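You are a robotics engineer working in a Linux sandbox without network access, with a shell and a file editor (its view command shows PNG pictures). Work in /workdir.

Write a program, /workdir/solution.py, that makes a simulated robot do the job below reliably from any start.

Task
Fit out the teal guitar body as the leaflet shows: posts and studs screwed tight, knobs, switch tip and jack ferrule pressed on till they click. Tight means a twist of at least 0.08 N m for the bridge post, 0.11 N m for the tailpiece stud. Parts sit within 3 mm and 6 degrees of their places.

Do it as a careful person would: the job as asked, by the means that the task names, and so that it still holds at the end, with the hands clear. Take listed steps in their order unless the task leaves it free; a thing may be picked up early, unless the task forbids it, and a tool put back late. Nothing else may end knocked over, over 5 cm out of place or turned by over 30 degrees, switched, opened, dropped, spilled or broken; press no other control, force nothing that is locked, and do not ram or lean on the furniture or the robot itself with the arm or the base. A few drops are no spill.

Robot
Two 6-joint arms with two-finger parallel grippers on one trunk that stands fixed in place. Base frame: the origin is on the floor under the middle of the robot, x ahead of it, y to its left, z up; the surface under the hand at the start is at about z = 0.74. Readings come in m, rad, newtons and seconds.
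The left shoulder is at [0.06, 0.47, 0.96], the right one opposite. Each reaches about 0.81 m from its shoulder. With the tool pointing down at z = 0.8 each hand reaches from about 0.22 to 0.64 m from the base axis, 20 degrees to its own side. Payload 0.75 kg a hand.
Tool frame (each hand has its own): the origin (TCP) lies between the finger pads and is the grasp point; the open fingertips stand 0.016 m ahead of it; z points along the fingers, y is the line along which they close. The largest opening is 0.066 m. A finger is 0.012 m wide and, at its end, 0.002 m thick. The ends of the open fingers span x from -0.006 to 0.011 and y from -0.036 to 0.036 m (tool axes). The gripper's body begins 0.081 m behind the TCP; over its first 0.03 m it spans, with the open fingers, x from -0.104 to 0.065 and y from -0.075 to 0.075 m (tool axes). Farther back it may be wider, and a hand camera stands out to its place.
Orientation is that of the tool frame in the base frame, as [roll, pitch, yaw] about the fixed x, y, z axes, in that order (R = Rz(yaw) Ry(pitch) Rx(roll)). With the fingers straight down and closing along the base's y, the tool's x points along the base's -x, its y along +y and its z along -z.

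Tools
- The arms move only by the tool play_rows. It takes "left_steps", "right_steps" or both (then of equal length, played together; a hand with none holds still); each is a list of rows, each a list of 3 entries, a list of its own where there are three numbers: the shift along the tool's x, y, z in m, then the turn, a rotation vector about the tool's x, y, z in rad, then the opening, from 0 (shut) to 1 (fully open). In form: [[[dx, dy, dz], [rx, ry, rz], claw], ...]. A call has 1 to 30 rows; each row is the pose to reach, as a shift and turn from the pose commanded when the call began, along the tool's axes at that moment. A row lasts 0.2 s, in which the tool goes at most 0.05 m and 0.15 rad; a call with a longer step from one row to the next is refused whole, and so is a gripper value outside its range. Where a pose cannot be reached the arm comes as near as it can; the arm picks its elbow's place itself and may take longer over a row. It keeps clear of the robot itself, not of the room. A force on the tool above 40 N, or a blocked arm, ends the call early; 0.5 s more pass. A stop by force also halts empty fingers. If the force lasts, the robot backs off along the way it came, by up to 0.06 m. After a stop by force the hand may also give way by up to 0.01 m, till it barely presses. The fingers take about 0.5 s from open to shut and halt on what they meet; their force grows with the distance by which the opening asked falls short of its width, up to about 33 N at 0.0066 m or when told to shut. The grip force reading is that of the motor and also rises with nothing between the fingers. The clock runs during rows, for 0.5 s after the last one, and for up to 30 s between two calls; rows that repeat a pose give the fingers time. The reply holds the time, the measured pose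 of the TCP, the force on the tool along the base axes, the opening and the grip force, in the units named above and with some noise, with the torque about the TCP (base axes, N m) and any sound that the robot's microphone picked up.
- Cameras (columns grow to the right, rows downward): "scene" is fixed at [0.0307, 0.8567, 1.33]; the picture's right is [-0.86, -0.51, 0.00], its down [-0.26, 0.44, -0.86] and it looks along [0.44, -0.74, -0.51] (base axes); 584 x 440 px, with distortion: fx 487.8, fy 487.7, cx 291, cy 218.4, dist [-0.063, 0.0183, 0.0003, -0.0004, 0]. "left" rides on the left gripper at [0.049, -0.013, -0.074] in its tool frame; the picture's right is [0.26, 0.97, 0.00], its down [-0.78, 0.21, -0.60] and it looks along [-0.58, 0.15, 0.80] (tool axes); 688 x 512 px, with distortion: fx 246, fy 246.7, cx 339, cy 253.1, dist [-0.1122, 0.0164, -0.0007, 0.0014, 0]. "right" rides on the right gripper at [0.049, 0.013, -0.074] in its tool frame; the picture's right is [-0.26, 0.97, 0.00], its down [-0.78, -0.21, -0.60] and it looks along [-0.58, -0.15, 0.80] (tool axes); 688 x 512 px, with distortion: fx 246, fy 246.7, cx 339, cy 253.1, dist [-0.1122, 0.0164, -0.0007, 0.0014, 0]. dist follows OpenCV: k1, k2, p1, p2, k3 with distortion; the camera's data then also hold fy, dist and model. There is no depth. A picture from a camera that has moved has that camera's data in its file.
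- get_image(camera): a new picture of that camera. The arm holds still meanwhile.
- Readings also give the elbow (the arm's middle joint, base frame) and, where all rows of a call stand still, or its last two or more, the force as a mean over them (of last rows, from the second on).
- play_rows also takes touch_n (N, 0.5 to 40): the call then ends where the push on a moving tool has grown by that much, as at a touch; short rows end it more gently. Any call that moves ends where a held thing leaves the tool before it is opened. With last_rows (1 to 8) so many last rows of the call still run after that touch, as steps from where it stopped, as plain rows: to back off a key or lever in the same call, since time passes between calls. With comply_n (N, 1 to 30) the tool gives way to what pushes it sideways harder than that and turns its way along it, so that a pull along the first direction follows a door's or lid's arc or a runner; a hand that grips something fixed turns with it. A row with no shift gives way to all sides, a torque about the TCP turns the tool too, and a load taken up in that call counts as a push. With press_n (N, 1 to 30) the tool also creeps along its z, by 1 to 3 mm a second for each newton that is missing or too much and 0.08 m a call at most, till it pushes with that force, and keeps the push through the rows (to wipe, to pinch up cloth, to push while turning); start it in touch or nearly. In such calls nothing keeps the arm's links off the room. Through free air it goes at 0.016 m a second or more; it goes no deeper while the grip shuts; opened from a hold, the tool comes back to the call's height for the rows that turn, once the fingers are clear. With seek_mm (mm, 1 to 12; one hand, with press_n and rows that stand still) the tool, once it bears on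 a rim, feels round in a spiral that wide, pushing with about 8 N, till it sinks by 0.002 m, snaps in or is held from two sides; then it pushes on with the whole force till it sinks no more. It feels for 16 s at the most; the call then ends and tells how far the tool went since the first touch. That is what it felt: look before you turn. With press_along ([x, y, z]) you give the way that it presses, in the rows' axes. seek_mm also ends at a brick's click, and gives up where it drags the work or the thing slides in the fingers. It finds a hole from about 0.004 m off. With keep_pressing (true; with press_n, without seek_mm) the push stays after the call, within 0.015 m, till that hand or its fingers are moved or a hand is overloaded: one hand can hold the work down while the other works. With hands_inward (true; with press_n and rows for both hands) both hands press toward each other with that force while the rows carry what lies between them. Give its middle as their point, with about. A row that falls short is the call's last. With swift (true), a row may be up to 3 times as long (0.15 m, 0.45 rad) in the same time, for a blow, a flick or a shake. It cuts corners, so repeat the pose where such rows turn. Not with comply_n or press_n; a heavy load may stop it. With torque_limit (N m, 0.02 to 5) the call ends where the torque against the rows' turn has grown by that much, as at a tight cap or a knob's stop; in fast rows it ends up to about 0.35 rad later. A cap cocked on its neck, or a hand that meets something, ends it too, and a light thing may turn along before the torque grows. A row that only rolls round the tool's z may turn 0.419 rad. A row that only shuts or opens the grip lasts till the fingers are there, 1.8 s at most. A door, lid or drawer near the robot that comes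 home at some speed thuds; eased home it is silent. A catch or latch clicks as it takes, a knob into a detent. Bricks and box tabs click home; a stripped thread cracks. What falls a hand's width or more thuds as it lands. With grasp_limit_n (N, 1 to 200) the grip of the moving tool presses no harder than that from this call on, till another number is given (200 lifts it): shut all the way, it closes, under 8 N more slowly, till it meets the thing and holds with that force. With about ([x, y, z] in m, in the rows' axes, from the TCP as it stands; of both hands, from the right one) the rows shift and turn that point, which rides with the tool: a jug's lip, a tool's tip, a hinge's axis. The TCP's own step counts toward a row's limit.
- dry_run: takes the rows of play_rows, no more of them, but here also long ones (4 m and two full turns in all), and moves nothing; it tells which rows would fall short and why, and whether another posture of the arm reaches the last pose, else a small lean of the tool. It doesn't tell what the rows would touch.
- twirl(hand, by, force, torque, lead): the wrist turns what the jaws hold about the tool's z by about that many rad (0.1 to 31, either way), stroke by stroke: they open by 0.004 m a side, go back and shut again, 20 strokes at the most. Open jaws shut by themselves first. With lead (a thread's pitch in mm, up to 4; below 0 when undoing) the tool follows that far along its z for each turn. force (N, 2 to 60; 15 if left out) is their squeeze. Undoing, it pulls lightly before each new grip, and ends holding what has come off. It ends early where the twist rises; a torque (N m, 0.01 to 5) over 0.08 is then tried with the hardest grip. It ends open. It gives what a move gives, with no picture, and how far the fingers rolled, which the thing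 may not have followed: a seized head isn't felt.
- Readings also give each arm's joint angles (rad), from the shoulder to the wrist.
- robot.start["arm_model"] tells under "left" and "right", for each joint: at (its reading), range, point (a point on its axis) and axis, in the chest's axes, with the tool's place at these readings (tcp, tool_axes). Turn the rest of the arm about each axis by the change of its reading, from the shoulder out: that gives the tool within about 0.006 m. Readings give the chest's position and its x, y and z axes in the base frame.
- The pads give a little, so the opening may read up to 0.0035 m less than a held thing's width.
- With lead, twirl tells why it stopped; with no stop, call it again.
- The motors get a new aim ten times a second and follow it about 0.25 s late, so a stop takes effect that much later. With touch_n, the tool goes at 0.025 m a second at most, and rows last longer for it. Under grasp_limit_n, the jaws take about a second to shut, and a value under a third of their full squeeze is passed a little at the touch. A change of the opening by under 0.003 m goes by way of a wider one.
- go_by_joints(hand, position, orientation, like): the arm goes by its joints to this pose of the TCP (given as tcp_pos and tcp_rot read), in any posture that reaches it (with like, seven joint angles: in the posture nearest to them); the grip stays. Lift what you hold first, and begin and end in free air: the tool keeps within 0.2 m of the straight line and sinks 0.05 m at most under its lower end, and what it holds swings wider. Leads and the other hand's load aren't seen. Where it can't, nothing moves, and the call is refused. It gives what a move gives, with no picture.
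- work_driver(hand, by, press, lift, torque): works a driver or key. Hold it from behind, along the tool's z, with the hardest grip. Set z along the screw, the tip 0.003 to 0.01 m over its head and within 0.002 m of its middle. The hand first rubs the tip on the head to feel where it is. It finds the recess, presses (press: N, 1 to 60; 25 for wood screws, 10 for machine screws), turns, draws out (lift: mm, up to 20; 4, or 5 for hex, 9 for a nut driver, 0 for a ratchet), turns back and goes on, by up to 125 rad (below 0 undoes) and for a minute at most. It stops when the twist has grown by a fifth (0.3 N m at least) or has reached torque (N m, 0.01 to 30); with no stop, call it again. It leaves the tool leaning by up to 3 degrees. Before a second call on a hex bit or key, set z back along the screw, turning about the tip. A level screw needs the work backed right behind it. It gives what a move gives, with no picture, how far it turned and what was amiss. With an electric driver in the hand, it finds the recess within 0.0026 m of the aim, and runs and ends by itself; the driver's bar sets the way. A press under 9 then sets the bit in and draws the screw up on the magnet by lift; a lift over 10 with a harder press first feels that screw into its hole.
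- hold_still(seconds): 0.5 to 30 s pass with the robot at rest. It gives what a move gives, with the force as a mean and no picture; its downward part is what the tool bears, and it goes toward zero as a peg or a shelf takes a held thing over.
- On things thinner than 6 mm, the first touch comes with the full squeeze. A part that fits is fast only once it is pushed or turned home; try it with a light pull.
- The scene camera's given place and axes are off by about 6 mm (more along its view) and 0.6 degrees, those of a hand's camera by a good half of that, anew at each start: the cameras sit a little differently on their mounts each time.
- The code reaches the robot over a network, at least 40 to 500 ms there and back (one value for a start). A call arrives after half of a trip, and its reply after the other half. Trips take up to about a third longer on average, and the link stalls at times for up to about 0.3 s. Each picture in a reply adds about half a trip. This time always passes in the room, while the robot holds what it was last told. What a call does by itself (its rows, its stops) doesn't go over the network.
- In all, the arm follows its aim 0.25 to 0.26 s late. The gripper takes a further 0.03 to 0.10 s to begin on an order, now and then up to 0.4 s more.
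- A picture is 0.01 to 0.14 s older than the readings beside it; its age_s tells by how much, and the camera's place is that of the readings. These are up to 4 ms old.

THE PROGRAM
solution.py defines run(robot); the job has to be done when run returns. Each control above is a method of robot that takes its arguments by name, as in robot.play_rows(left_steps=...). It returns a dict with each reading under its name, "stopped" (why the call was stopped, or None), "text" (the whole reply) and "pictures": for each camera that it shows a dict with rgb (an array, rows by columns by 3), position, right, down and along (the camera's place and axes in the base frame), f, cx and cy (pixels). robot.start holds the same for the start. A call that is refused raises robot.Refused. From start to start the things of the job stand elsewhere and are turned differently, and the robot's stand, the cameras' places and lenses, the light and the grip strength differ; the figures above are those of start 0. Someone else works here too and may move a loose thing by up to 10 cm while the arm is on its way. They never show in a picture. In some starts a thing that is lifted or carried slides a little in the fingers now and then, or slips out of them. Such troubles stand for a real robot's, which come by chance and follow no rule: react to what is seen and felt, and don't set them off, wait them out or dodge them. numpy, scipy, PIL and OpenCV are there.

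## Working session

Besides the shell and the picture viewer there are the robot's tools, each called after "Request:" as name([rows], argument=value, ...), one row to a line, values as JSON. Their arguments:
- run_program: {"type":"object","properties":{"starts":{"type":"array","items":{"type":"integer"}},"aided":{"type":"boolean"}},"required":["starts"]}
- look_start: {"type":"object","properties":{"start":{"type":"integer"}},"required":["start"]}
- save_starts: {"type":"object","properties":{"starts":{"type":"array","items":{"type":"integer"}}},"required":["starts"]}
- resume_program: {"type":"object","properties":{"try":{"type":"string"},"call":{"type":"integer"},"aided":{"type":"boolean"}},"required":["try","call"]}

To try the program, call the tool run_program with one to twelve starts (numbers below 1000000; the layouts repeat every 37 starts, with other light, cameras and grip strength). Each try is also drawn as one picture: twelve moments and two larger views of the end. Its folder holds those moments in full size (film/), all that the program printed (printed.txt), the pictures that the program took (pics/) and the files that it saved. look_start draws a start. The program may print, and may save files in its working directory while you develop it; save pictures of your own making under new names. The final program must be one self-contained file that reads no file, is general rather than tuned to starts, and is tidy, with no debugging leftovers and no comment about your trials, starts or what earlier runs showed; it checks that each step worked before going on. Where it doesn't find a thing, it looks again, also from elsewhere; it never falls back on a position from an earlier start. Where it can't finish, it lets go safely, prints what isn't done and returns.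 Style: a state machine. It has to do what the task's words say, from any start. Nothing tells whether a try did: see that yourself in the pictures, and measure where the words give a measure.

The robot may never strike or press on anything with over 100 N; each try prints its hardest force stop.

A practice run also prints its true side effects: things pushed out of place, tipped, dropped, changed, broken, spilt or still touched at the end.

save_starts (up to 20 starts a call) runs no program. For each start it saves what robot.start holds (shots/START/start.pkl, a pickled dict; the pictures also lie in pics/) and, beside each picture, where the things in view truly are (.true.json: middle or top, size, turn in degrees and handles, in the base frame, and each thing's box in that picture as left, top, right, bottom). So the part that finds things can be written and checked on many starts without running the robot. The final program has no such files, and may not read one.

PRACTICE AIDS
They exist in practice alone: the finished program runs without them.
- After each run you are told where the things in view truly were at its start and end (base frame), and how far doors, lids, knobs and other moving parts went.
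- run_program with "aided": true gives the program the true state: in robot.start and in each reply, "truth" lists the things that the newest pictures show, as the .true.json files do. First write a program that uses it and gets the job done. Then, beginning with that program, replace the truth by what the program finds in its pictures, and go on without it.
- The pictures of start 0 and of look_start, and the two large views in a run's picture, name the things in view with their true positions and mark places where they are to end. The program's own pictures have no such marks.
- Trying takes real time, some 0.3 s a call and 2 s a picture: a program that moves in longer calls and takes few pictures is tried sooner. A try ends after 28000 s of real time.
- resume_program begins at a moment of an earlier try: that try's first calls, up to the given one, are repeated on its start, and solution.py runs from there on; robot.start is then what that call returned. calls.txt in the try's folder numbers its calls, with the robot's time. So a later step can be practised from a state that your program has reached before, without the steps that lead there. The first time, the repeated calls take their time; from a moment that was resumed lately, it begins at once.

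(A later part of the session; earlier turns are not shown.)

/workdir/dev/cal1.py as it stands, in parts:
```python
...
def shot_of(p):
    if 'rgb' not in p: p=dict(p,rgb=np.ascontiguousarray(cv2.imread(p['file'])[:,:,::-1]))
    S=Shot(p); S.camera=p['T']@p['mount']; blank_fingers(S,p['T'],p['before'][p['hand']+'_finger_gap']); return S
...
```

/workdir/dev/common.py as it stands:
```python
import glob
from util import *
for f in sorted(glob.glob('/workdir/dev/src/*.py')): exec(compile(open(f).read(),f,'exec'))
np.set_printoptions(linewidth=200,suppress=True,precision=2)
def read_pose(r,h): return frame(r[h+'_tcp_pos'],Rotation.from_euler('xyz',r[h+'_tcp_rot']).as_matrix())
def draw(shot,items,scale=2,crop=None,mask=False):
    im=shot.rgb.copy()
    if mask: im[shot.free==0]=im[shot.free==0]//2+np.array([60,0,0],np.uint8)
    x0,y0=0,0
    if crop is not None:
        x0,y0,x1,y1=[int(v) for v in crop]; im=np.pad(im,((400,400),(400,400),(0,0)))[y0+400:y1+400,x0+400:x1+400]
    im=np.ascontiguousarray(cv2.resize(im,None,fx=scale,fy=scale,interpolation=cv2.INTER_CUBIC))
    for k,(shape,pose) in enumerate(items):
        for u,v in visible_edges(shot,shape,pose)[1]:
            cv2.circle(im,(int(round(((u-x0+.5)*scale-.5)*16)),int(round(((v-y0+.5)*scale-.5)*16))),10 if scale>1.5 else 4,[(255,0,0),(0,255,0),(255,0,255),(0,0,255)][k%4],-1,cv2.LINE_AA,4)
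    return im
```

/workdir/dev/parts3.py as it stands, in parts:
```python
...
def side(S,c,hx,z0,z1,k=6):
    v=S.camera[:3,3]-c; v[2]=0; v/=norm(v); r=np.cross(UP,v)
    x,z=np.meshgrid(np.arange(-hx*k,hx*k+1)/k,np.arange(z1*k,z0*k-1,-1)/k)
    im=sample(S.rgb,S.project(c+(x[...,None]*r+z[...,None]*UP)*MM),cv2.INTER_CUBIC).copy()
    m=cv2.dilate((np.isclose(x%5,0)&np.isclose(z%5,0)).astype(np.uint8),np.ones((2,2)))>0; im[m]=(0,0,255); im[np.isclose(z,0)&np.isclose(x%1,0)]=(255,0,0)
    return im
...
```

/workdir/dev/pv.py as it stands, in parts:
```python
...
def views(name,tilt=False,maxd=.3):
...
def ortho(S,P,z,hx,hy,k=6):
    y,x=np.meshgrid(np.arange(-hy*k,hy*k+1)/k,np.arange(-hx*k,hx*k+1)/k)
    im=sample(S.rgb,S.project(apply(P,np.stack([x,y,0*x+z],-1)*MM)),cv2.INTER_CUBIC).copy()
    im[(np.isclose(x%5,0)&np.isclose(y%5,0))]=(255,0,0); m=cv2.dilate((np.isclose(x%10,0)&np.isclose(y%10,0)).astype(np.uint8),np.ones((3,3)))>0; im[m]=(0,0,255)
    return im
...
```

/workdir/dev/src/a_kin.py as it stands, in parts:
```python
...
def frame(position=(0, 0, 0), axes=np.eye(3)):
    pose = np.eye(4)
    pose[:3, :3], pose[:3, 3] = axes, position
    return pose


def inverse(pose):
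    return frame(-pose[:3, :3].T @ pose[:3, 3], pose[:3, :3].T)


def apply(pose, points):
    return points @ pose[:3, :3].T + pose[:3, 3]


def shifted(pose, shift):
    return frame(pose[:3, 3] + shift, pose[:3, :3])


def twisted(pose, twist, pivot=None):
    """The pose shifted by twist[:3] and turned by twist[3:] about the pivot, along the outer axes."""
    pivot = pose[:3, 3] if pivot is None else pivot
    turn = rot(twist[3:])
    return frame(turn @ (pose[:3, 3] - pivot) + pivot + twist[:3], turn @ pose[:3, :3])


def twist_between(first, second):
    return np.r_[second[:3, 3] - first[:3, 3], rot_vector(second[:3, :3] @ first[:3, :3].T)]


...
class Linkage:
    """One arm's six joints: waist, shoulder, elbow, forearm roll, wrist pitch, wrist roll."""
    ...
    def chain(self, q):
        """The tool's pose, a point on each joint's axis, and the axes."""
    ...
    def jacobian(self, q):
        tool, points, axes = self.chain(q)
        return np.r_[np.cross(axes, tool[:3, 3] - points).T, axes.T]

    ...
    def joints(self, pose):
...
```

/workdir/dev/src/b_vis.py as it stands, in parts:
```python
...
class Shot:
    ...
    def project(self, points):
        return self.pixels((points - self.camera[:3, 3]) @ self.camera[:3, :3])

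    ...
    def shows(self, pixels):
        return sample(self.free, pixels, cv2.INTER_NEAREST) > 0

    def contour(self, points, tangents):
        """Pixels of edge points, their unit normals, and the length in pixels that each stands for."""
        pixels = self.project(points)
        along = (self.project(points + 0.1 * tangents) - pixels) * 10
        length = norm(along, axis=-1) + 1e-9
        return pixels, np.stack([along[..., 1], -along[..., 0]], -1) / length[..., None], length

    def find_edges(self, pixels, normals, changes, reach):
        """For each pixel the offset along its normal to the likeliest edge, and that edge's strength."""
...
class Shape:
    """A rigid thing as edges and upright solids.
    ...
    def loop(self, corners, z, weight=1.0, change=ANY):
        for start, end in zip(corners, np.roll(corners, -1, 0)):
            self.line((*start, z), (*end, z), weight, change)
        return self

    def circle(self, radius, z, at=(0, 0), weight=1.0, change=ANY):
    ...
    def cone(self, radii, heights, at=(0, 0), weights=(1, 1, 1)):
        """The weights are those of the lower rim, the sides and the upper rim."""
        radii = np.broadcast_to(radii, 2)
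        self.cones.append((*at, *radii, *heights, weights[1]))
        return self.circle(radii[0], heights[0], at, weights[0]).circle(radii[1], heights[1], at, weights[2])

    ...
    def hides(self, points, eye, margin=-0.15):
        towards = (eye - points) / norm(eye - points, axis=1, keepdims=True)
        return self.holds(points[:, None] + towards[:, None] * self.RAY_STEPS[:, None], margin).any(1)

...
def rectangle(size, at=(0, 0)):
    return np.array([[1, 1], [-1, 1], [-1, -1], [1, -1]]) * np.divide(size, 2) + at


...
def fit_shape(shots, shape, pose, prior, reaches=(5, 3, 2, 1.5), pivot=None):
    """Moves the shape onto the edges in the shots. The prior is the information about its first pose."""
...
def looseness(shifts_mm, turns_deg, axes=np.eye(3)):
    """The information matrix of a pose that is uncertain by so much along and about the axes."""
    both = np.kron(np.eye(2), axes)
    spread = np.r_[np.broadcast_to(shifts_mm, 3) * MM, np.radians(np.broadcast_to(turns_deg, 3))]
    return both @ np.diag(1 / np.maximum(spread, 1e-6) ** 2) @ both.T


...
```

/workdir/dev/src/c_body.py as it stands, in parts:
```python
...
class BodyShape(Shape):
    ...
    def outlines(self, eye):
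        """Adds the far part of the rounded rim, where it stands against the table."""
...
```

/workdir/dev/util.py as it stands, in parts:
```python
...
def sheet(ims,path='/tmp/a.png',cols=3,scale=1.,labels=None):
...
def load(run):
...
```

View /tmp/a.png

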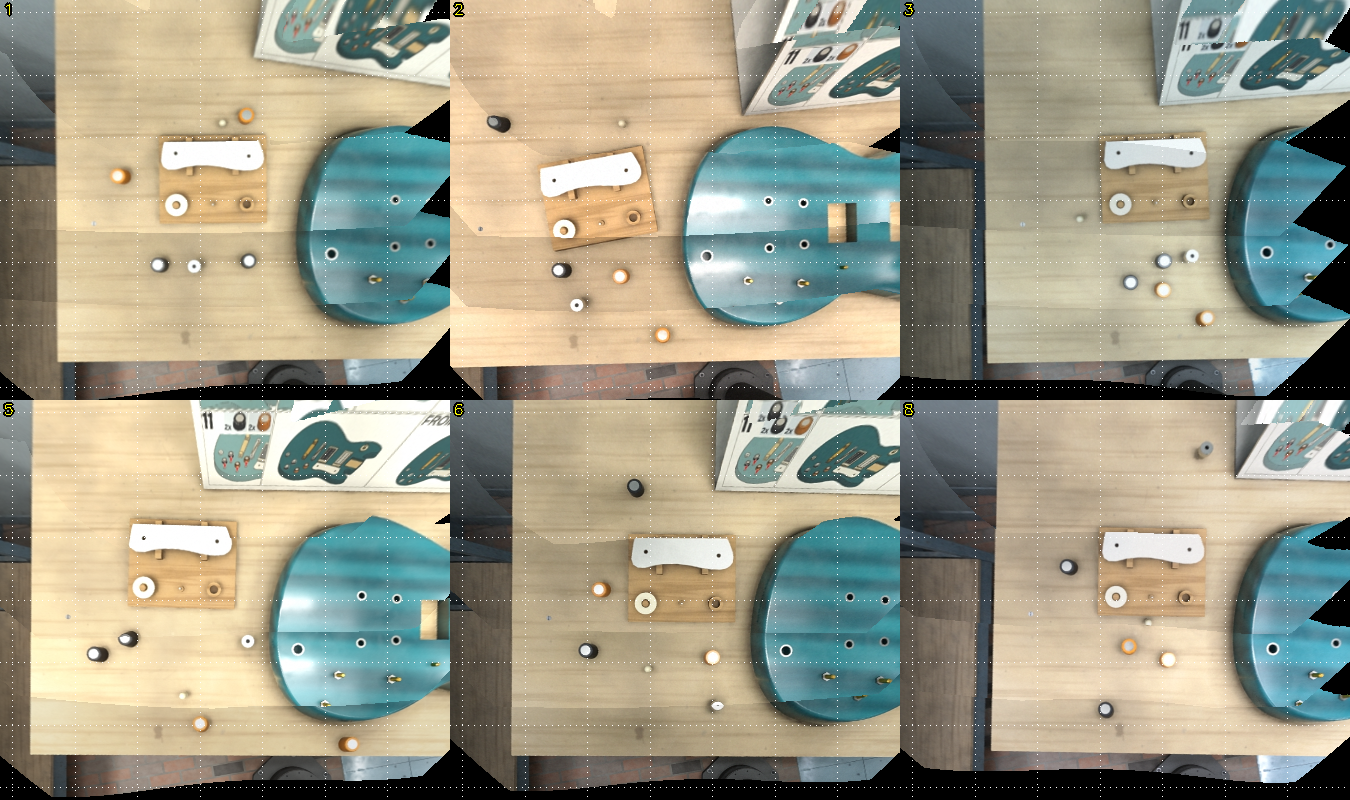

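```bash
cd /workdir/dev; cat > parts5.py <<'E'
from parts3 import *
U={1:((194,266),(222,123)),2:((126,305),(172,123)),3:((292,256),(180,218)),5:((248,241),(183,296)),6:((267,306),(198,269)),8:((305,52),(248,222))}
for st in U:
    for name,(u,v) in zip(('ferrule','tip'),U[st]): TR[st][name]=dict(name=name,tilt=0,pose=frame((.82-.0016*v,.72-.0016*u,.74)),size=[.02,.02,.02])
pickle.dump(TR,open('truth.pkl','wb'))
ims=[];lab=[]
for name in ('ferrule','tip'):
  for lo,hi in((0,50),(50,90)):
    n=0
    for d,el,p,t in views(name,maxd=.35):
        if not lo<el<hi: continue
        S=shot_of(p); c=t['pose'][:3,3]
        if S.shows(S.project(c+np.array([[0,0,0],[0,0,.025],[.01,0,.02],[-.01,0,.02]]))).all():
            ims.append(side(S,c,18,-10,26,5) if lo==0 else ortho(S,t['pose'],12,18,18,5)); lab.append('%d %d'%(d*1000,el)); n+=1
            if n==7: break
sheet(ims,cols=7,labels=lab); a=cv2.imread('/tmp/a.png')[:,:,::-1]
ims=[]
for d,el,p,t in views('white pickguard'):
    S=shot_of(p)
    if el>60 and S.shows(S.project(apply(t['pose'],np.c_[rectangle((.17,.06)),np.zeros(4)]))).all(): ims.append(np.rot90(ortho(S,t['pose'],3,85,32,7))); break
cv2.imwrite('/tmp/a.png',np.vstack([a,np.pad(ims[0],((0,0),(0,a.shape[1]-ims[0].shape[1]),(0,0)))])[:,:,::-1])
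E
python3 parts5.py
```

```text
(no output)
```

View /tmp/a.png

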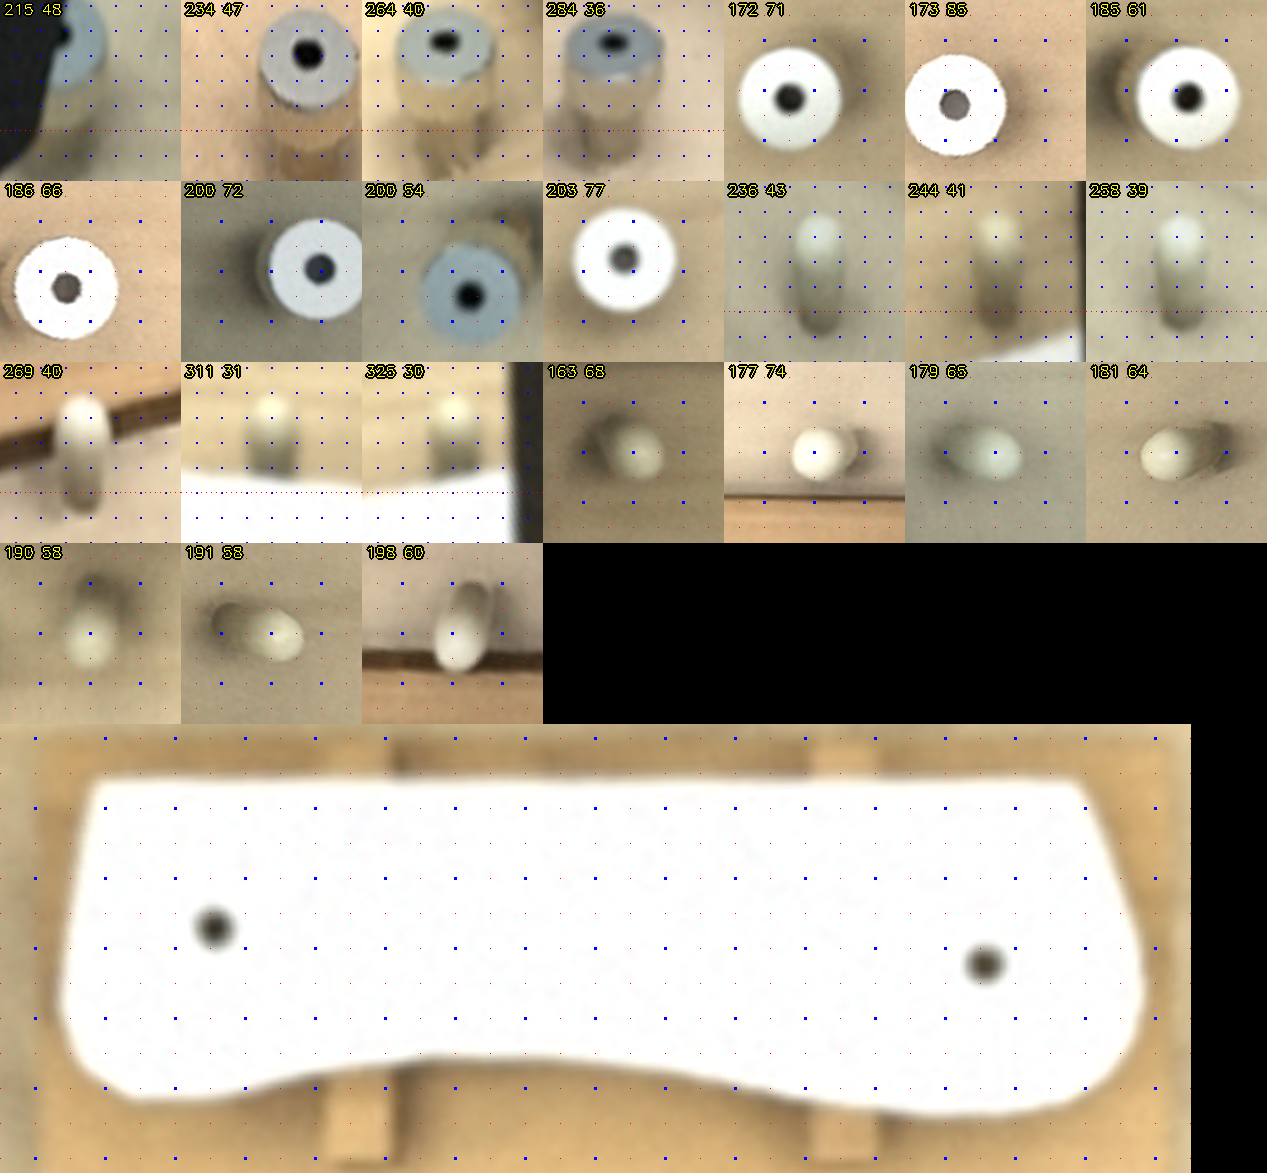

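```bash
cd /workdir/dev; cat > parts6.py <<'E'
from pv import *
import sys
GP=(np.array([(95,780),(80,850),(68,920),(61,990),(66,1035),(90,1072),(135,1099),(200,1098),(270,1086),(340,1069),(420,1059),(500,1055),(580,1059),(660,1068),(740,1084),(820,1102),(900,1112),(980,1115),(1050,1108),(1095,1092),(1128,1058),(1143,1010),(1143,960),(1128,890),(1100,815),(1078,780)])-(595,948))/(7,-7)-(.65,.3)
t=np.roll(GP,-1,0)-np.roll(GP,1,0); GN=np.c_[t[:,1],-t[:,0]]/norm(t,axis=1,keepdims=True)
def post(r=10,z0=11,z1=19,sr=3.6,pr=2,top=29): return Shape().cone(sr,(0,z0),weights=(.2,.5,0)).cone(r,(z0,z1),weights=(.2,.3,1)).cone(pr,(z1,top),weights=(0,.5,.5))
def stud(r=8.5,z0=17,z1=31,sr=3.7,tr=8.2): return Shape().cone(sr,(0,z0),weights=(.5,1,0)).cone(r,(z0,z1-.3),weights=(1,1,0)).circle(tr,z1)
def knob(r0=12,r1=10.5,h=14,cr=7.3,ch=15): return Shape().cone((r0,r1),(0,h),weights=(.7,1,1)).circle(cr,ch)
def ferrule(r=10,z0=13,z1=22,sr=5.7,dr=3): return Shape().cone(sr,(0,z0),weights=(.2,.3,0)).cone(r,(z0,z1),weights=(.2,.3,1)).circle(dr,z1,change=DARKER)
def tip(r0=4.5,r1=5,z1=13,r2=4.2,z2=17,r3=2.4,z3=19.6): return Shape().cone((r0,r1),(0,z1),weights=(1,1,0)).cone((r1,r2),(z1,z2),weights=(0,1,.5)).cone((r2,r3),(z2,z3),weights=(0,1,.5))
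def washer(r=16.5,ri=6,h=2): return Shape().cone(r,(0,h),weights=(.3,0,1)).circle(ri,h)
def pickup(w=38,l=70,tw=36.5,tl=68.5,h=25,dx=8.5,dy=10.4,dr=2.4):
    s=Shape().box((w,l),(0,h-1),weights=(.5,.5,0)).loop(rectangle((tw,tl)),h-.3)
    for i in range(6):
        for x in(-dx,dx): s.circle(dr,h,(x,(i-2.5)*dy),.5)
    return s
def ring(w=47,l=90,iw=39.5,il=71.5,h=8):
    s=Shape().box((w,l),(0,h),weights=(.4,.4,1)).loop(rectangle((iw,il)),h).loop(rectangle((iw,il)),0,.4); s.windows.append((iw/2,il/2)); return s
def bridge(w=13.5,l=91.5,h=10,hr=3,sw=5,sl=8,sh=13,sx=1.4,sy=10.4):
    s=Shape().box((w,l),(0,h),weights=(.3,.3,1)).circle(hr,h,(0,37)).circle(hr,h,(0,-37))
    for i in range(6): s.box((sw,sl),(h,sh),((i-2.5)*sx,(i-2.5)*sy),(.5,.3,.5))
    return s
def tail(w=18,l=102,h=5,ml=59,mh=11.3,hr=4.8,mw=17): return Shape().box((w,l),(0,h),weights=(1,1,.7)).box((mw,ml),(h,mh),weights=(.3,.5,.7)).circle(hr,h,(0,41)).circle(hr,h,(0,-41))
def guard(hr=3,*d): return Shape().loop(GP+GN*np.array(d)[:,None],3,change=BRIGHTER).circle(hr,3,(-55,2.5),2,DARKER).circle(hr,3,(55,-2.5),2,DARKER)
guard.__defaults__=(3,)
M={'bridge post':post,'tailpiece stud':stud,'tone knob':knob,'volume knob':knob,'ferrule':ferrule,'tip':tip,'switch washer':washer,'neck pickup':pickup,'bridge pickup':pickup,'pickup ring':ring,'guitar bridge':bridge,'tailpiece':tail,'white pickguard':guard}
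ims=[]
for name,fn in M.items():
    if len(sys.argv)>1 and name not in sys.argv[1:]: continue
    x=np.array(fn.__defaults__+((0,)*len(GP) if fn is guard else ()),float); x0=x.copy(); W=[]; b=fn(*x)
    for d,el,p,t in views(name,maxd=.28):
        S=shot_of(p)
        if S.shows(S.project(apply(t['pose'],b.table[:,:3]))).mean()>.98 and sum(w['t'] is t for w in W)<14: S.image=None; W.append(dict(S=S,t=t,pose=t['pose']))
    ts=list({id(w['t']):w['t'] for w in W}.values()); n=len(x)
    for t in ts:
        Ss=[w['S'] for w in W if w['t'] is t][:6]
        for S in Ss: S.image=S.rgb.astype(np.float32)@CHANNELS.T
        t['pose']=max((fit_shape(Ss,b,shifted(t['pose'],(i*MM,j*MM,0)),looseness((10,10,.01),(.01,.01,3)),(6,4,3,2)) for i,j in((0,0),(3,3),(-3,3),(3,-3),(-3,-3))),key=lambda f:f.support).pose
        for w in W:
            if w['t'] is t: w['pose']=t['pose']; w['S'].image=None
    PR=looseness(.6,.2)
    for reach in (3,2.5,2,1.5,1.5,1.5):
        b=fn(*x); bs=[fn(*(x+e*1e-4)) for e in np.eye(n)]; N=n+3*len(ts); H=np.diag(np.r_[np.full(n,1/1.5**2),np.full(N-n,1e2)]); g=np.r_[-(x-x0)/1.5**2,np.zeros(N-n)]; sup=[]
        for w in W:
            S=w['S']; S.image=S.rgb.astype(np.float32)@CHANNELS.T; k=n+3*[i for i,t in enumerate(ts) if t is w['t']][0]
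            f=fit_shape([S],b,w['t']['pose'],PR,(3,2,1.5)); P=w['pose']=f.pose; sup.append(f.support); tw=twist_between(w['t']['pose'],P)
            eye=apply(inverse(P),S.camera[:3,3]); tab=lambda c:np.concatenate([c.table]+c.outlines(eye)); T=tab(b); pts=apply(P,T[:,:3]); px,nn,ln=S.contour(pts,T[:,3:6]@P[:3,:3].T)
            keep=~b.hides(T[:,:3],eye); pts,px,nn,ln,Tk=pts[keep],px[keep],nn[keep],ln[keep],T[keep]; off,st=S.find_edges(px,nn,Tk[:,6:9],reach); S.image=None
            sl=((S.project(pts[:,None]+np.eye(3)*1e-5)-px[:,None])*nn[:,None]).sum(2)/1e-5; Aa=np.c_[sl,np.cross(pts-P[:3,3],sl)]; J=np.zeros((len(pts),N))
            try: J[:,:n]=np.stack([((tab(c)[keep,:3]-Tk[:,:3])@P[:3,:3].T*sl).sum(1)/1e-4 for c in bs],1)
            except IndexError: continue
            if abs(J).max()>100: continue
            J[:,k:k+3]=Aa[:,[0,1,5]]; ww=Tk[:,9]*np.minimum(ln,6)/4*st**3/(st**3+125)/(1+(off/(.4*reach))**2)**1.5/.5**2; off=off+Aa@tw
            AA=(Aa.T*ww)@Aa+PR; AJ=(Aa.T*ww)@J; H+=(J.T*ww)@J-AJ.T@np.linalg.solve(AA,AJ); g+=(J.T*ww)@off-AJ.T@np.linalg.solve(AA,(Aa.T*ww)@off)
        d=np.linalg.solve(H,g); x=x+d[:n]
        for t,e in zip(ts,d[n:].reshape(-1,3)): t['pose']=twisted(t['pose'],np.r_[e[:2],0,0,0,e[2]])
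    print(name,len(W),np.percentile(sup,(5,50,95)),dict(zip(fn.__code__.co_varnames,x.round(2).tolist())),flush=True)
    if fn is guard: print([tuple(v) for v in (GP+GN*x[1:,None]).round(1).tolist()])
    w=W[1]; uv=w['S'].project(apply(w['pose'],b.table[:,:3])); c=(uv.min(0)+uv.max(0))/2; r=int(np.ptp(uv,axis=0).max()/2+6); ims.append(draw(w['S'],[(fn(*x),w['pose'])],120/r,(c[0]-r,c[1]-r,c[0]+r,c[1]+r)))
sheet(ims,cols=5); pickle.dump(TR,open('truth2.pkl','wb'))
E
time python3 parts6.py
```

```text
bridge post 47 [0.74 0.81 0.91] {'r': 9.49, 'z0': 10.48, 'z1': 17.77, 'sr': 2.95, 'pr': 2.19, 'top': 27.98}
tailpiece stud 41 [0.75 0.83 0.89] {'r': 8.42, 'z0': 15.94, 'z1': 30.16, 'sr': 3.98, 'tr': 8.03}
tone knob 41 [0.73 0.81 0.9 ] {'r0': 12.36, 'r1': 10.89, 'h': 15.16, 'cr': 7.68, 'ch': 15.1}
volume knob 40 [0.7  0.91 0.95] {'r0': 12.08, 'r1': 11.42, 'h': 14.64, 'cr': 7.54, 'ch': 15.73}
ferrule 14 [0.15 0.86 0.94] {'r': 9.5, 'z0': 12.46, 'z1': 20.64, 'sr': 5.78, 'dr': 2.7}
tip 20 [0.45 0.62 0.66] {'r0': 4.31, 'r1': 5.35, 'z1': 11.56, 'r2': 4.57, 'z2': 15.4, 'r3': 3.49, 'z3': 17.73}
switch washer 25 [0.88 0.97 0.99] {'r': 16.83, 'ri': 6.43, 'h': 0.18}
neck pickup 14 [0.58 0.62 0.8 ] {'w': 36.82, 'l': 68.37, 'tw': 35.37, 'tl': 66.59, 'h': 24.92, 'dx': 8.72, 'dy': 10.18, 'dr': 2.25}
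bridge pickup 15 [0.58 0.76 0.91] {'w': 36.65, 'l': 69.09, 'tw': 37.1, 'tl': 67.59, 'h': 24.16, 'dx': 9.04, 'dy': 10.28, 'dr': 2.42}
pickup ring 32 [0.84 0.89 0.93] {'w': 46.65, 'l': 89.7, 'iw': 39.19, 'il': 71.24, 'h': 7.49}
guitar bridge 26 [0.71 0.84 0.92] {'w': 12.92, 'l': 90.95, 'h': 8.88, 'hr': 3.14, 'sw': 5.58, 'sl': 8.7, 'sh': 9.54, 'sx': 1.39, 'sy': 10.23}
tailpiece 18 [0.6  0.76 0.83] {'w': 17.88, 'l': 101.63, 'h': 3.84, 'ml': 57.43, 'mh': 10.55, 'hr': 4.94, 'mw': 16.07}
white pickguard 6 [0.81 0.96 0.98] {'hr': 2.53, 'd': 0.06}
[(-72.1, 23.8), (-74.2, 13.7), (-75.6, 3.6), (-76.9, -6.3), (-76.0, -12.6), (-72.9, -18.2), (-66.3, -21.5), (-57.1, -21.8), (-47.1, -19.7), (-37.2, -17.1), (-25.7, -16.0), (-14.2, -15.5), (-2.8, -16.1), (8.6, -17.4), (20.1, -19.7), (31.5, -22.0), (42.9, -23.5), (54.3, -24.1), (64.3, -22.9), (70.3, -20.1), (74.9, -15.6), (77.3, -9.1), (77.3, -2.1), (74.6, 7.7), (70.5, 18.3), (68.3, 23.6)]
real	1m9.819s
user	1m8.471s
sys	0m1.284s
```

View /tmp/a.png

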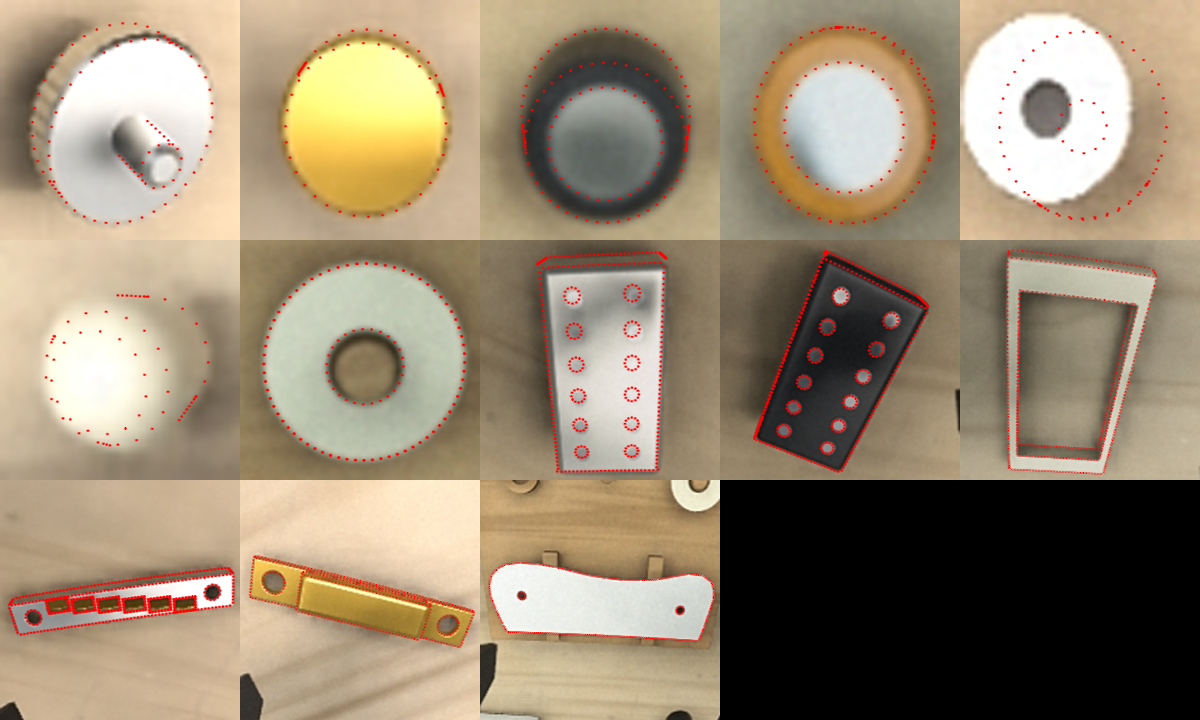

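```bash
cd /workdir/dev; cat > lag1.py <<'E'
from common import *
for st in (1,2,5):
    L=pickle.load(open(f'/workdir/runs/008_start{st}/log.pkl','rb'))
    if st==1:
        for l in L[:2]: print(l['name'],l['reply']['time']-l['before']['time'],l['wall'])
        print(L[1]['reply']['text'])
    for h,s in(('left',1),('right',-1)):
        K_=Linkage((.06,.47*s,.96)); D=[]
        for l in L:
            if l['name']=='play_rows' and h+'_steps' in l['args']:
                qa=K_.joints(frame(*l['cmd'][h])); q=K_.joints(read_pose(l['reply'],h)); q0=K_.joints(read_pose(l['before'],h))
                T,pts,ax=K_.chain(q); r=lambda p:norm((p-pts[0])[:2])*np.sign((p-pts[0])[0])
                tau=K_.jacobian(q).T@np.r_[l['reply'][h+'_contact_force'],l['reply'][h+'_wrist_torque']]
                D.append(np.r_[qa-q,q-q0,r(pts[2]),r(pts[3])-r(pts[2]),r(T[:3,3])-r(pts[3]),tau])
        D=np.array(D); print(st,h,len(D))
        for j in range(6):
            m=(abs(D[:,6+j])>.03); X=np.c_[np.sign(D[:,6+j]),np.ones(len(D))]
            if j==1: X=np.c_[X,D[:,12:15],X[:,0]*D[:,12:15].sum(1)]
            if j==2: X=np.c_[X[:,0],D[:,13:15]]
            if j==4: X=np.c_[X,D[:,14]]
            c=np.linalg.lstsq(X[m],D[m,j],rcond=None)[0]; e=(D[m,j]-X[m]@c)
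            X2=X.copy(); X2[:,0]=D[:,15+j]; X2=X2[:,:5]; c2=np.linalg.lstsq(X2,D[:,j],rcond=None)[0]
            print('  ',j,c*1000,'res %.1f'%(e.std()*1000),' K %.0f res %.1f tau %.2f'%(-1/c2[0],(D[:,j]-X2@c2).std()*1000,D[:,15+j].std()))
E
python3 lag1.py
```

```text
go_by_joints 1.9 1.3458561897277832
go_by_joints 1.6 1.13075590133667
time: 3.5
left_tcp_pos: [0.3188, 0.3599, 0.9449]
left_tcp_rot: [3.134, -0.019, 3.138]
left_contact_force: [5.8, -2.9, -0.8]
left_wrist_torque: [0.11, 0.12, -0.01]
left_finger_gap: 0.0659
left_grip_force: 0.0
left_joint angles: [0.4, -0.161, 0.0, 2.147, 0.002, 1.176, 0.394]
left_elbow: [0.0698, 0.4659, 1.266]
right_tcp_pos: [0.3189, -0.3596, 0.9448]
right_tcp_rot: [-3.131, -0.021, -3.142]
right_contact_force: [4.7, 2.2, 0.3]
right_wrist_torque: [-0.1, 0.16, 0.01]
right_finger_gap: 0.0659
right_grip_force: 0.1
right_joint angles: [0.403, -0.157, 0.0, 2.143, -0.002, 1.18, 0.403]
right_elbow: [0.0708, -0.465, 1.266]
chest position: [0.0002, -0.0001, 0.9599]
chest axes: [[1.0, 0.0, 0.0], [0.0, 1.0, 0.0], [0.0, 0.0, 1.0]]
1 left 34
   0 [ 1.05 -1.39] res 1.8  K -501 res 2.2 tau 0.21
   1 [  3.33 -28.02 -74.35  81.93  14.62  25.4 ] res 3.4  K 188 res 11.7 tau 1.06
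   2 [  9.32 -29.18 -67.16] res 6.3  K 258 res 6.3 tau 2.11
   3 [4.2  0.26] res 0.5  K 252 res 1.8 tau 0.14
   4 [ 3.54 -0.04 39.05] res 4.2  K -738 res 4.8 tau 1.44
   5 [ 2.18 -1.3 ] res 3.9  K 44 res 3.5 tau 0.03
1 right 46
   0 [ 0.92 -0.55] res 4.2  K 1330 res 3.5 tau 0.32
   1 [  9.3   -7.07 -56.27  -0.77  -4.97   8.62] res 4.8  K 179 res 12.2 tau 0.93
   2 [  5.73 -26.19  29.45] res 5.9  K 359 res 8.9 tau 1.75
   3 [ 8.07 -1.22] res 0.9  K 239 res 2.7 tau 0.12
   4 [ 5.14  1.58 51.85] res 4.4  K -5060 res 6.6 tau 1.35
   5 [ 6.01 -2.61] res 3.6  K 27 res 4.8 tau 0.03
2 left 34
   0 [ 0.81 -1.35] res 2.0  K -1796 res 1.9 tau 0.22
   1 [  5.57   0.42 -33.88 -51.89  -4.91  17.28] res 3.7  K 228 res 11.2 tau 1.02
   2 [  6.78 -34.45 -13.33] res 5.7  K 326 res 5.7 tau 2.26
   3 [ 5.38 -0.19] res 1.1  K 198 res 1.9 tau 0.11
   4 [  2.43   0.82 -57.44] res 3.9  K -1450 res 4.2 tau 1.52
   5 [ 4.44 -1.47] res 1.7  K 35 res 3.7 tau 0.03
2 right 46
   0 [0.15 0.1 ] res 4.0  K 531 res 3.6 tau 0.28
   1 [  6.86 -12.74 -29.53  -0.   -66.84  12.07] res 3.3  K 202 res 10.4 tau 1.21
   2 [  5.75 -29.94   0.13] res 6.4  K 515 res 7.8 tau 2.09
   3 [ 6.19 -2.41] res 4.5  K 259 res 2.8 tau 0.10
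   4 [  1.83   1.23 -26.79] res 4.4  K 1300 res 4.4 tau 1.39
   5 [ 3.   -1.61] res 3.2  K 34 res 4.7 tau 0.02
5 left 34
   0 [0.46 0.24] res 2.2  K 8729 res 2.3 tau 0.32
   1 [  2.08  -5.94 -64.33   2.   -36.59  24.67] res 3.9  K 205 res 11.0 tau 0.94
   2 [  8.62 -35.97   3.18] res 5.6  K 241 res 6.7 tau 2.01
   3 [ 5.78 -1.28] res 1.2  K 332 res 2.4 tau 0.13
   4 [5.98 2.21 2.84] res 5.4  K -333 res 6.6 tau 1.22
   5 [4.19 0.67] res 2.7  K 19 res 4.3 tau 0.03
5 right 46
   0 [ 1.23 -1.08] res 3.4  K 1436 res 3.4 tau 0.25
   1 [  2.03  13.17 -45.7  -84.7   -4.29  27.58] res 3.5  K 147 res 11.3 tau 1.11
   2 [  7.39 -29.82 -71.11] res 5.4  K 306 res 6.4 tau 1.88
   3 [ 7.67 -2.18] res 0.3  K 249 res 2.1 tau 0.10
   4 [ 3.42 -0.39 30.93] res 4.1  K -65793 res 5.0 tau 1.27
   5 [ 4.49 -0.91] res 3.4  K 68 res 3.8 tau 0.03
```

```bash
cd /workdir/dev; python3 - <<'E'
import json,glob,numpy as np
for st in range(12):
    T={}
    for f in glob.glob(f'/workdir/shots/{st}/pics/*.true.json'):
        for t in json.load(open(f))['things']: T[str(t['centre'])]=t
    o=[]
    for t in T.values():
        c=t['centre']; v=np.array([c[0]-.06,c[1]-.47*np.sign(c[1])]); d=np.linalg.norm(v)
        if d>.6 or d<.24 or t['tilt']>2: o.append('%s %.3f/%d%s'%(t['name'].split()[-1],d,(t['yaw']+90-np.degrees(np.arctan2(v[1],v[0]))+90)%180-90,' TILT%d'%t['tilt'] if t['tilt']>2 else ''))
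    print(st,len(T),o)
import pickle
s=pickle.load(open('/workdir/shots/0/start.pkl','rb')); print(s['arm_model']['left']['range'],s['arm_model']['left']['axis'],s['arm_model']['right']['range'],s['arm_model']['right']['axis'],s['arm_model']['left']['point']); print(s.keys())
E
cat kin.py | head -40
```

```text
0 16 ['pickup 0.640/-22', 'ring 0.602/79', 'knob 0.222/6', 'knob 0.715/41']
1 16 ['post 0.658/19', 'stud 0.625/44']
2 16 ['ring 0.638/54', 'post 0.605/5', 'stud 0.511/63 TILT90']
3 16 ['ring 0.650/-21', 'stud 0.670/-82']
4 16 ['ring 0.681/-49', 'knob 0.219/58']
5 16 ['pickup 0.690/33']
6 16 ['tailpiece 0.659/25', 'post 0.632/-14 TILT126', 'knob 0.617/-89']
7 16 ['ring 0.709/-81', 'knob 0.698/-66']
8 16 ['stud 0.284/25 TILT147']
9 16 ['pickup 0.682/-10', 'tailpiece 0.618/-46', 'post 0.616/-69', 'knob 0.234/-78']
10 16 ['ring 0.674/68', 'pickup 0.648/89', 'knob 0.609/-23', 'knob 0.679/85']
11 16 ['tailpiece 0.613/66', 'knob 0.655/-31']
[[-3.05433, 3.05433], [-1.81514, 1.22173], [0.0, 0.0], [0.03491, 3.10669], [-3.05433, 3.05433], [-1.8326, 2.19911], [-3.05433, 3.05433]] [[0.0, 0.0, -1.0], [0.7734, 0.6339, 0.0], [0.0, 0.0, 0.0], [0.7734, 0.6339, 0.0], [-0.6333, 0.7726, 0.0447], [0.7734, 0.6339, 0.0002], [0.0109, -0.0136, 0.9998]] [[-3.05433, 3.05433], [-1.81514, 1.22173], [0.0, 0.0], [0.03491, 3.10669], [-3.05433, 3.05433], [-1.8326, 2.19911], [-3.05433, 3.05433]] [[0.0, 0.0, 1.0], [-0.7674, 0.6412, 0.0], [0.0, 0.0, 0.0], [-0.7674, 0.6412, 0.0], [0.6393, 0.7651, 0.0769], [-0.7674, 0.6412, -0.0002], [-0.0085, -0.0104, -0.9999]] [[0.06, 0.47, -0.048], [0.06, 0.47, 0.0], [0.06, 0.47, 0.0], [0.1289, 0.386, 0.2859], [0.2555, 0.2314, 0.277], [0.3189, 0.1542, 0.2725], [0.3177, 0.1556, 0.1678]]
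dict_keys(['stopped', 'text', 'time', 'left_tcp_pos', 'left_tcp_rot', 'left_contact_force', 'left_wrist_torque', 'left_finger_gap', 'left_grip_force', 'left_joint angles', 'left_elbow', 'right_tcp_pos', 'right_tcp_rot', 'right_contact_force', 'right_wrist_torque', 'right_finger_gap', 'right_grip_force', 'right_joint angles', 'right_elbow', 'chest position', 'chest axes', 'pictures', 'arm_model'])
import numpy as np
from scipy.spatial.transform import Rotation as Rot
UPPER, BEND, FORE, HAND = 0.30594, 0.1961, 0.3, 0.19973
CT = np.array([[0, 0, 1.], [0, 1, 0], [-1, 0, 0]])
DOWN = np.diag([-1., 1, -1])
def rx(a): c, s = np.cos(a), np.sin(a); return np.array([[1, 0, 0], [0, c, -s], [0, s, c]])
def ry(a): c, s = np.cos(a), np.sin(a); return np.array([[c, 0, s], [0, 1, 0], [-s, 0, c]])
def rz(a): c, s = np.cos(a), np.sin(a); return np.array([[c, -s, 0], [s, c, 0], [0, 0, 1]])
def fk(q, s):
    H = rz(q[0])
    e = np.array([0.06, 0.47 * s, 0.96]) + H @ ry(q[1] + BEND) @ [0, 0, UPPER]
    F = H @ ry(q[1] + q[2] - np.pi / 2)
    R = F @ rx(q[3]) @ ry(q[4]) @ rx(q[5]) @ CT
    return e + F[:, 0] * FORE + R[:, 2] * HAND, R
def ik(p, R, s):
    w = p - R[:, 2] * HAND - [0.06, 0.47 * s, 0.96]
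    d = np.linalg.norm(w)
    if d > UPPER + FORE: return None
    q0 = np.arctan2(w[1], w[0])
    q1 = np.arccos(w[2] / d) - np.arccos((UPPER**2 + d * d - FORE**2) / (2 * UPPER * d)) - BEND
    q2 = np.pi - np.arccos((UPPER**2 + FORE**2 - d * d) / (2 * UPPER * FORE)) + BEND
    M = (rz(q0) @ ry(q1 + q2 - np.pi / 2)).T @ R @ CT.T
    return np.array([q0, q1, q2, np.arctan2(M[1, 0], -M[2, 0]), np.arccos(np.clip(M[0, 0], -1, 1)), np.arctan2(M[0, 1], M[0, 2])])
def jq(j, s): return np.array([-s * j[0], j[1], j[3], -s * j[4], j[5], -s * j[6]])
def pose(r, h): return np.array(r[h + '_tcp_pos']), Rot.from_euler('xyz', r[h + '_tcp_rot']).as_matrix()
def frames(q, s):
    o = np.array([0.06, 0.47 * s, 0.96]); H = rz(q[0])
    e = o + H @ ry(q[1] + BEND) @ [0, 0, UPPER]
    F = H @ ry(q[1] + q[2] - np.pi / 2); w = e + F[:, 0] * FORE
    G = F @ rx(q[3]) @ ry(q[4])
    return np.array([o, o, e, w, w, w]), np.array([H[:, 2], H[:, 1], H[:, 1], F[:, 0], G[:, 1], G[:, 0]]), w + G[:, 0] * HAND
def jac(q, s):
    P, A, t = frames(q, s)
    return np.r_[np.cross(A, t - P).T, A.T]
def gravf(q, s):
    P, A, t = frames(q, s); g = np.array([0, 0, -1.]); R = fk(q, s)[1]
    seg = [P[2] - P[1], P[3] - P[2], t - P[3], R[:, 0] * 0.1]
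    return np.array([[A[j] @ np.cross(seg[k], g) * (j <= (1, 2, 5, 5)[k]) for k in range(4)] for j in range(6)])
```

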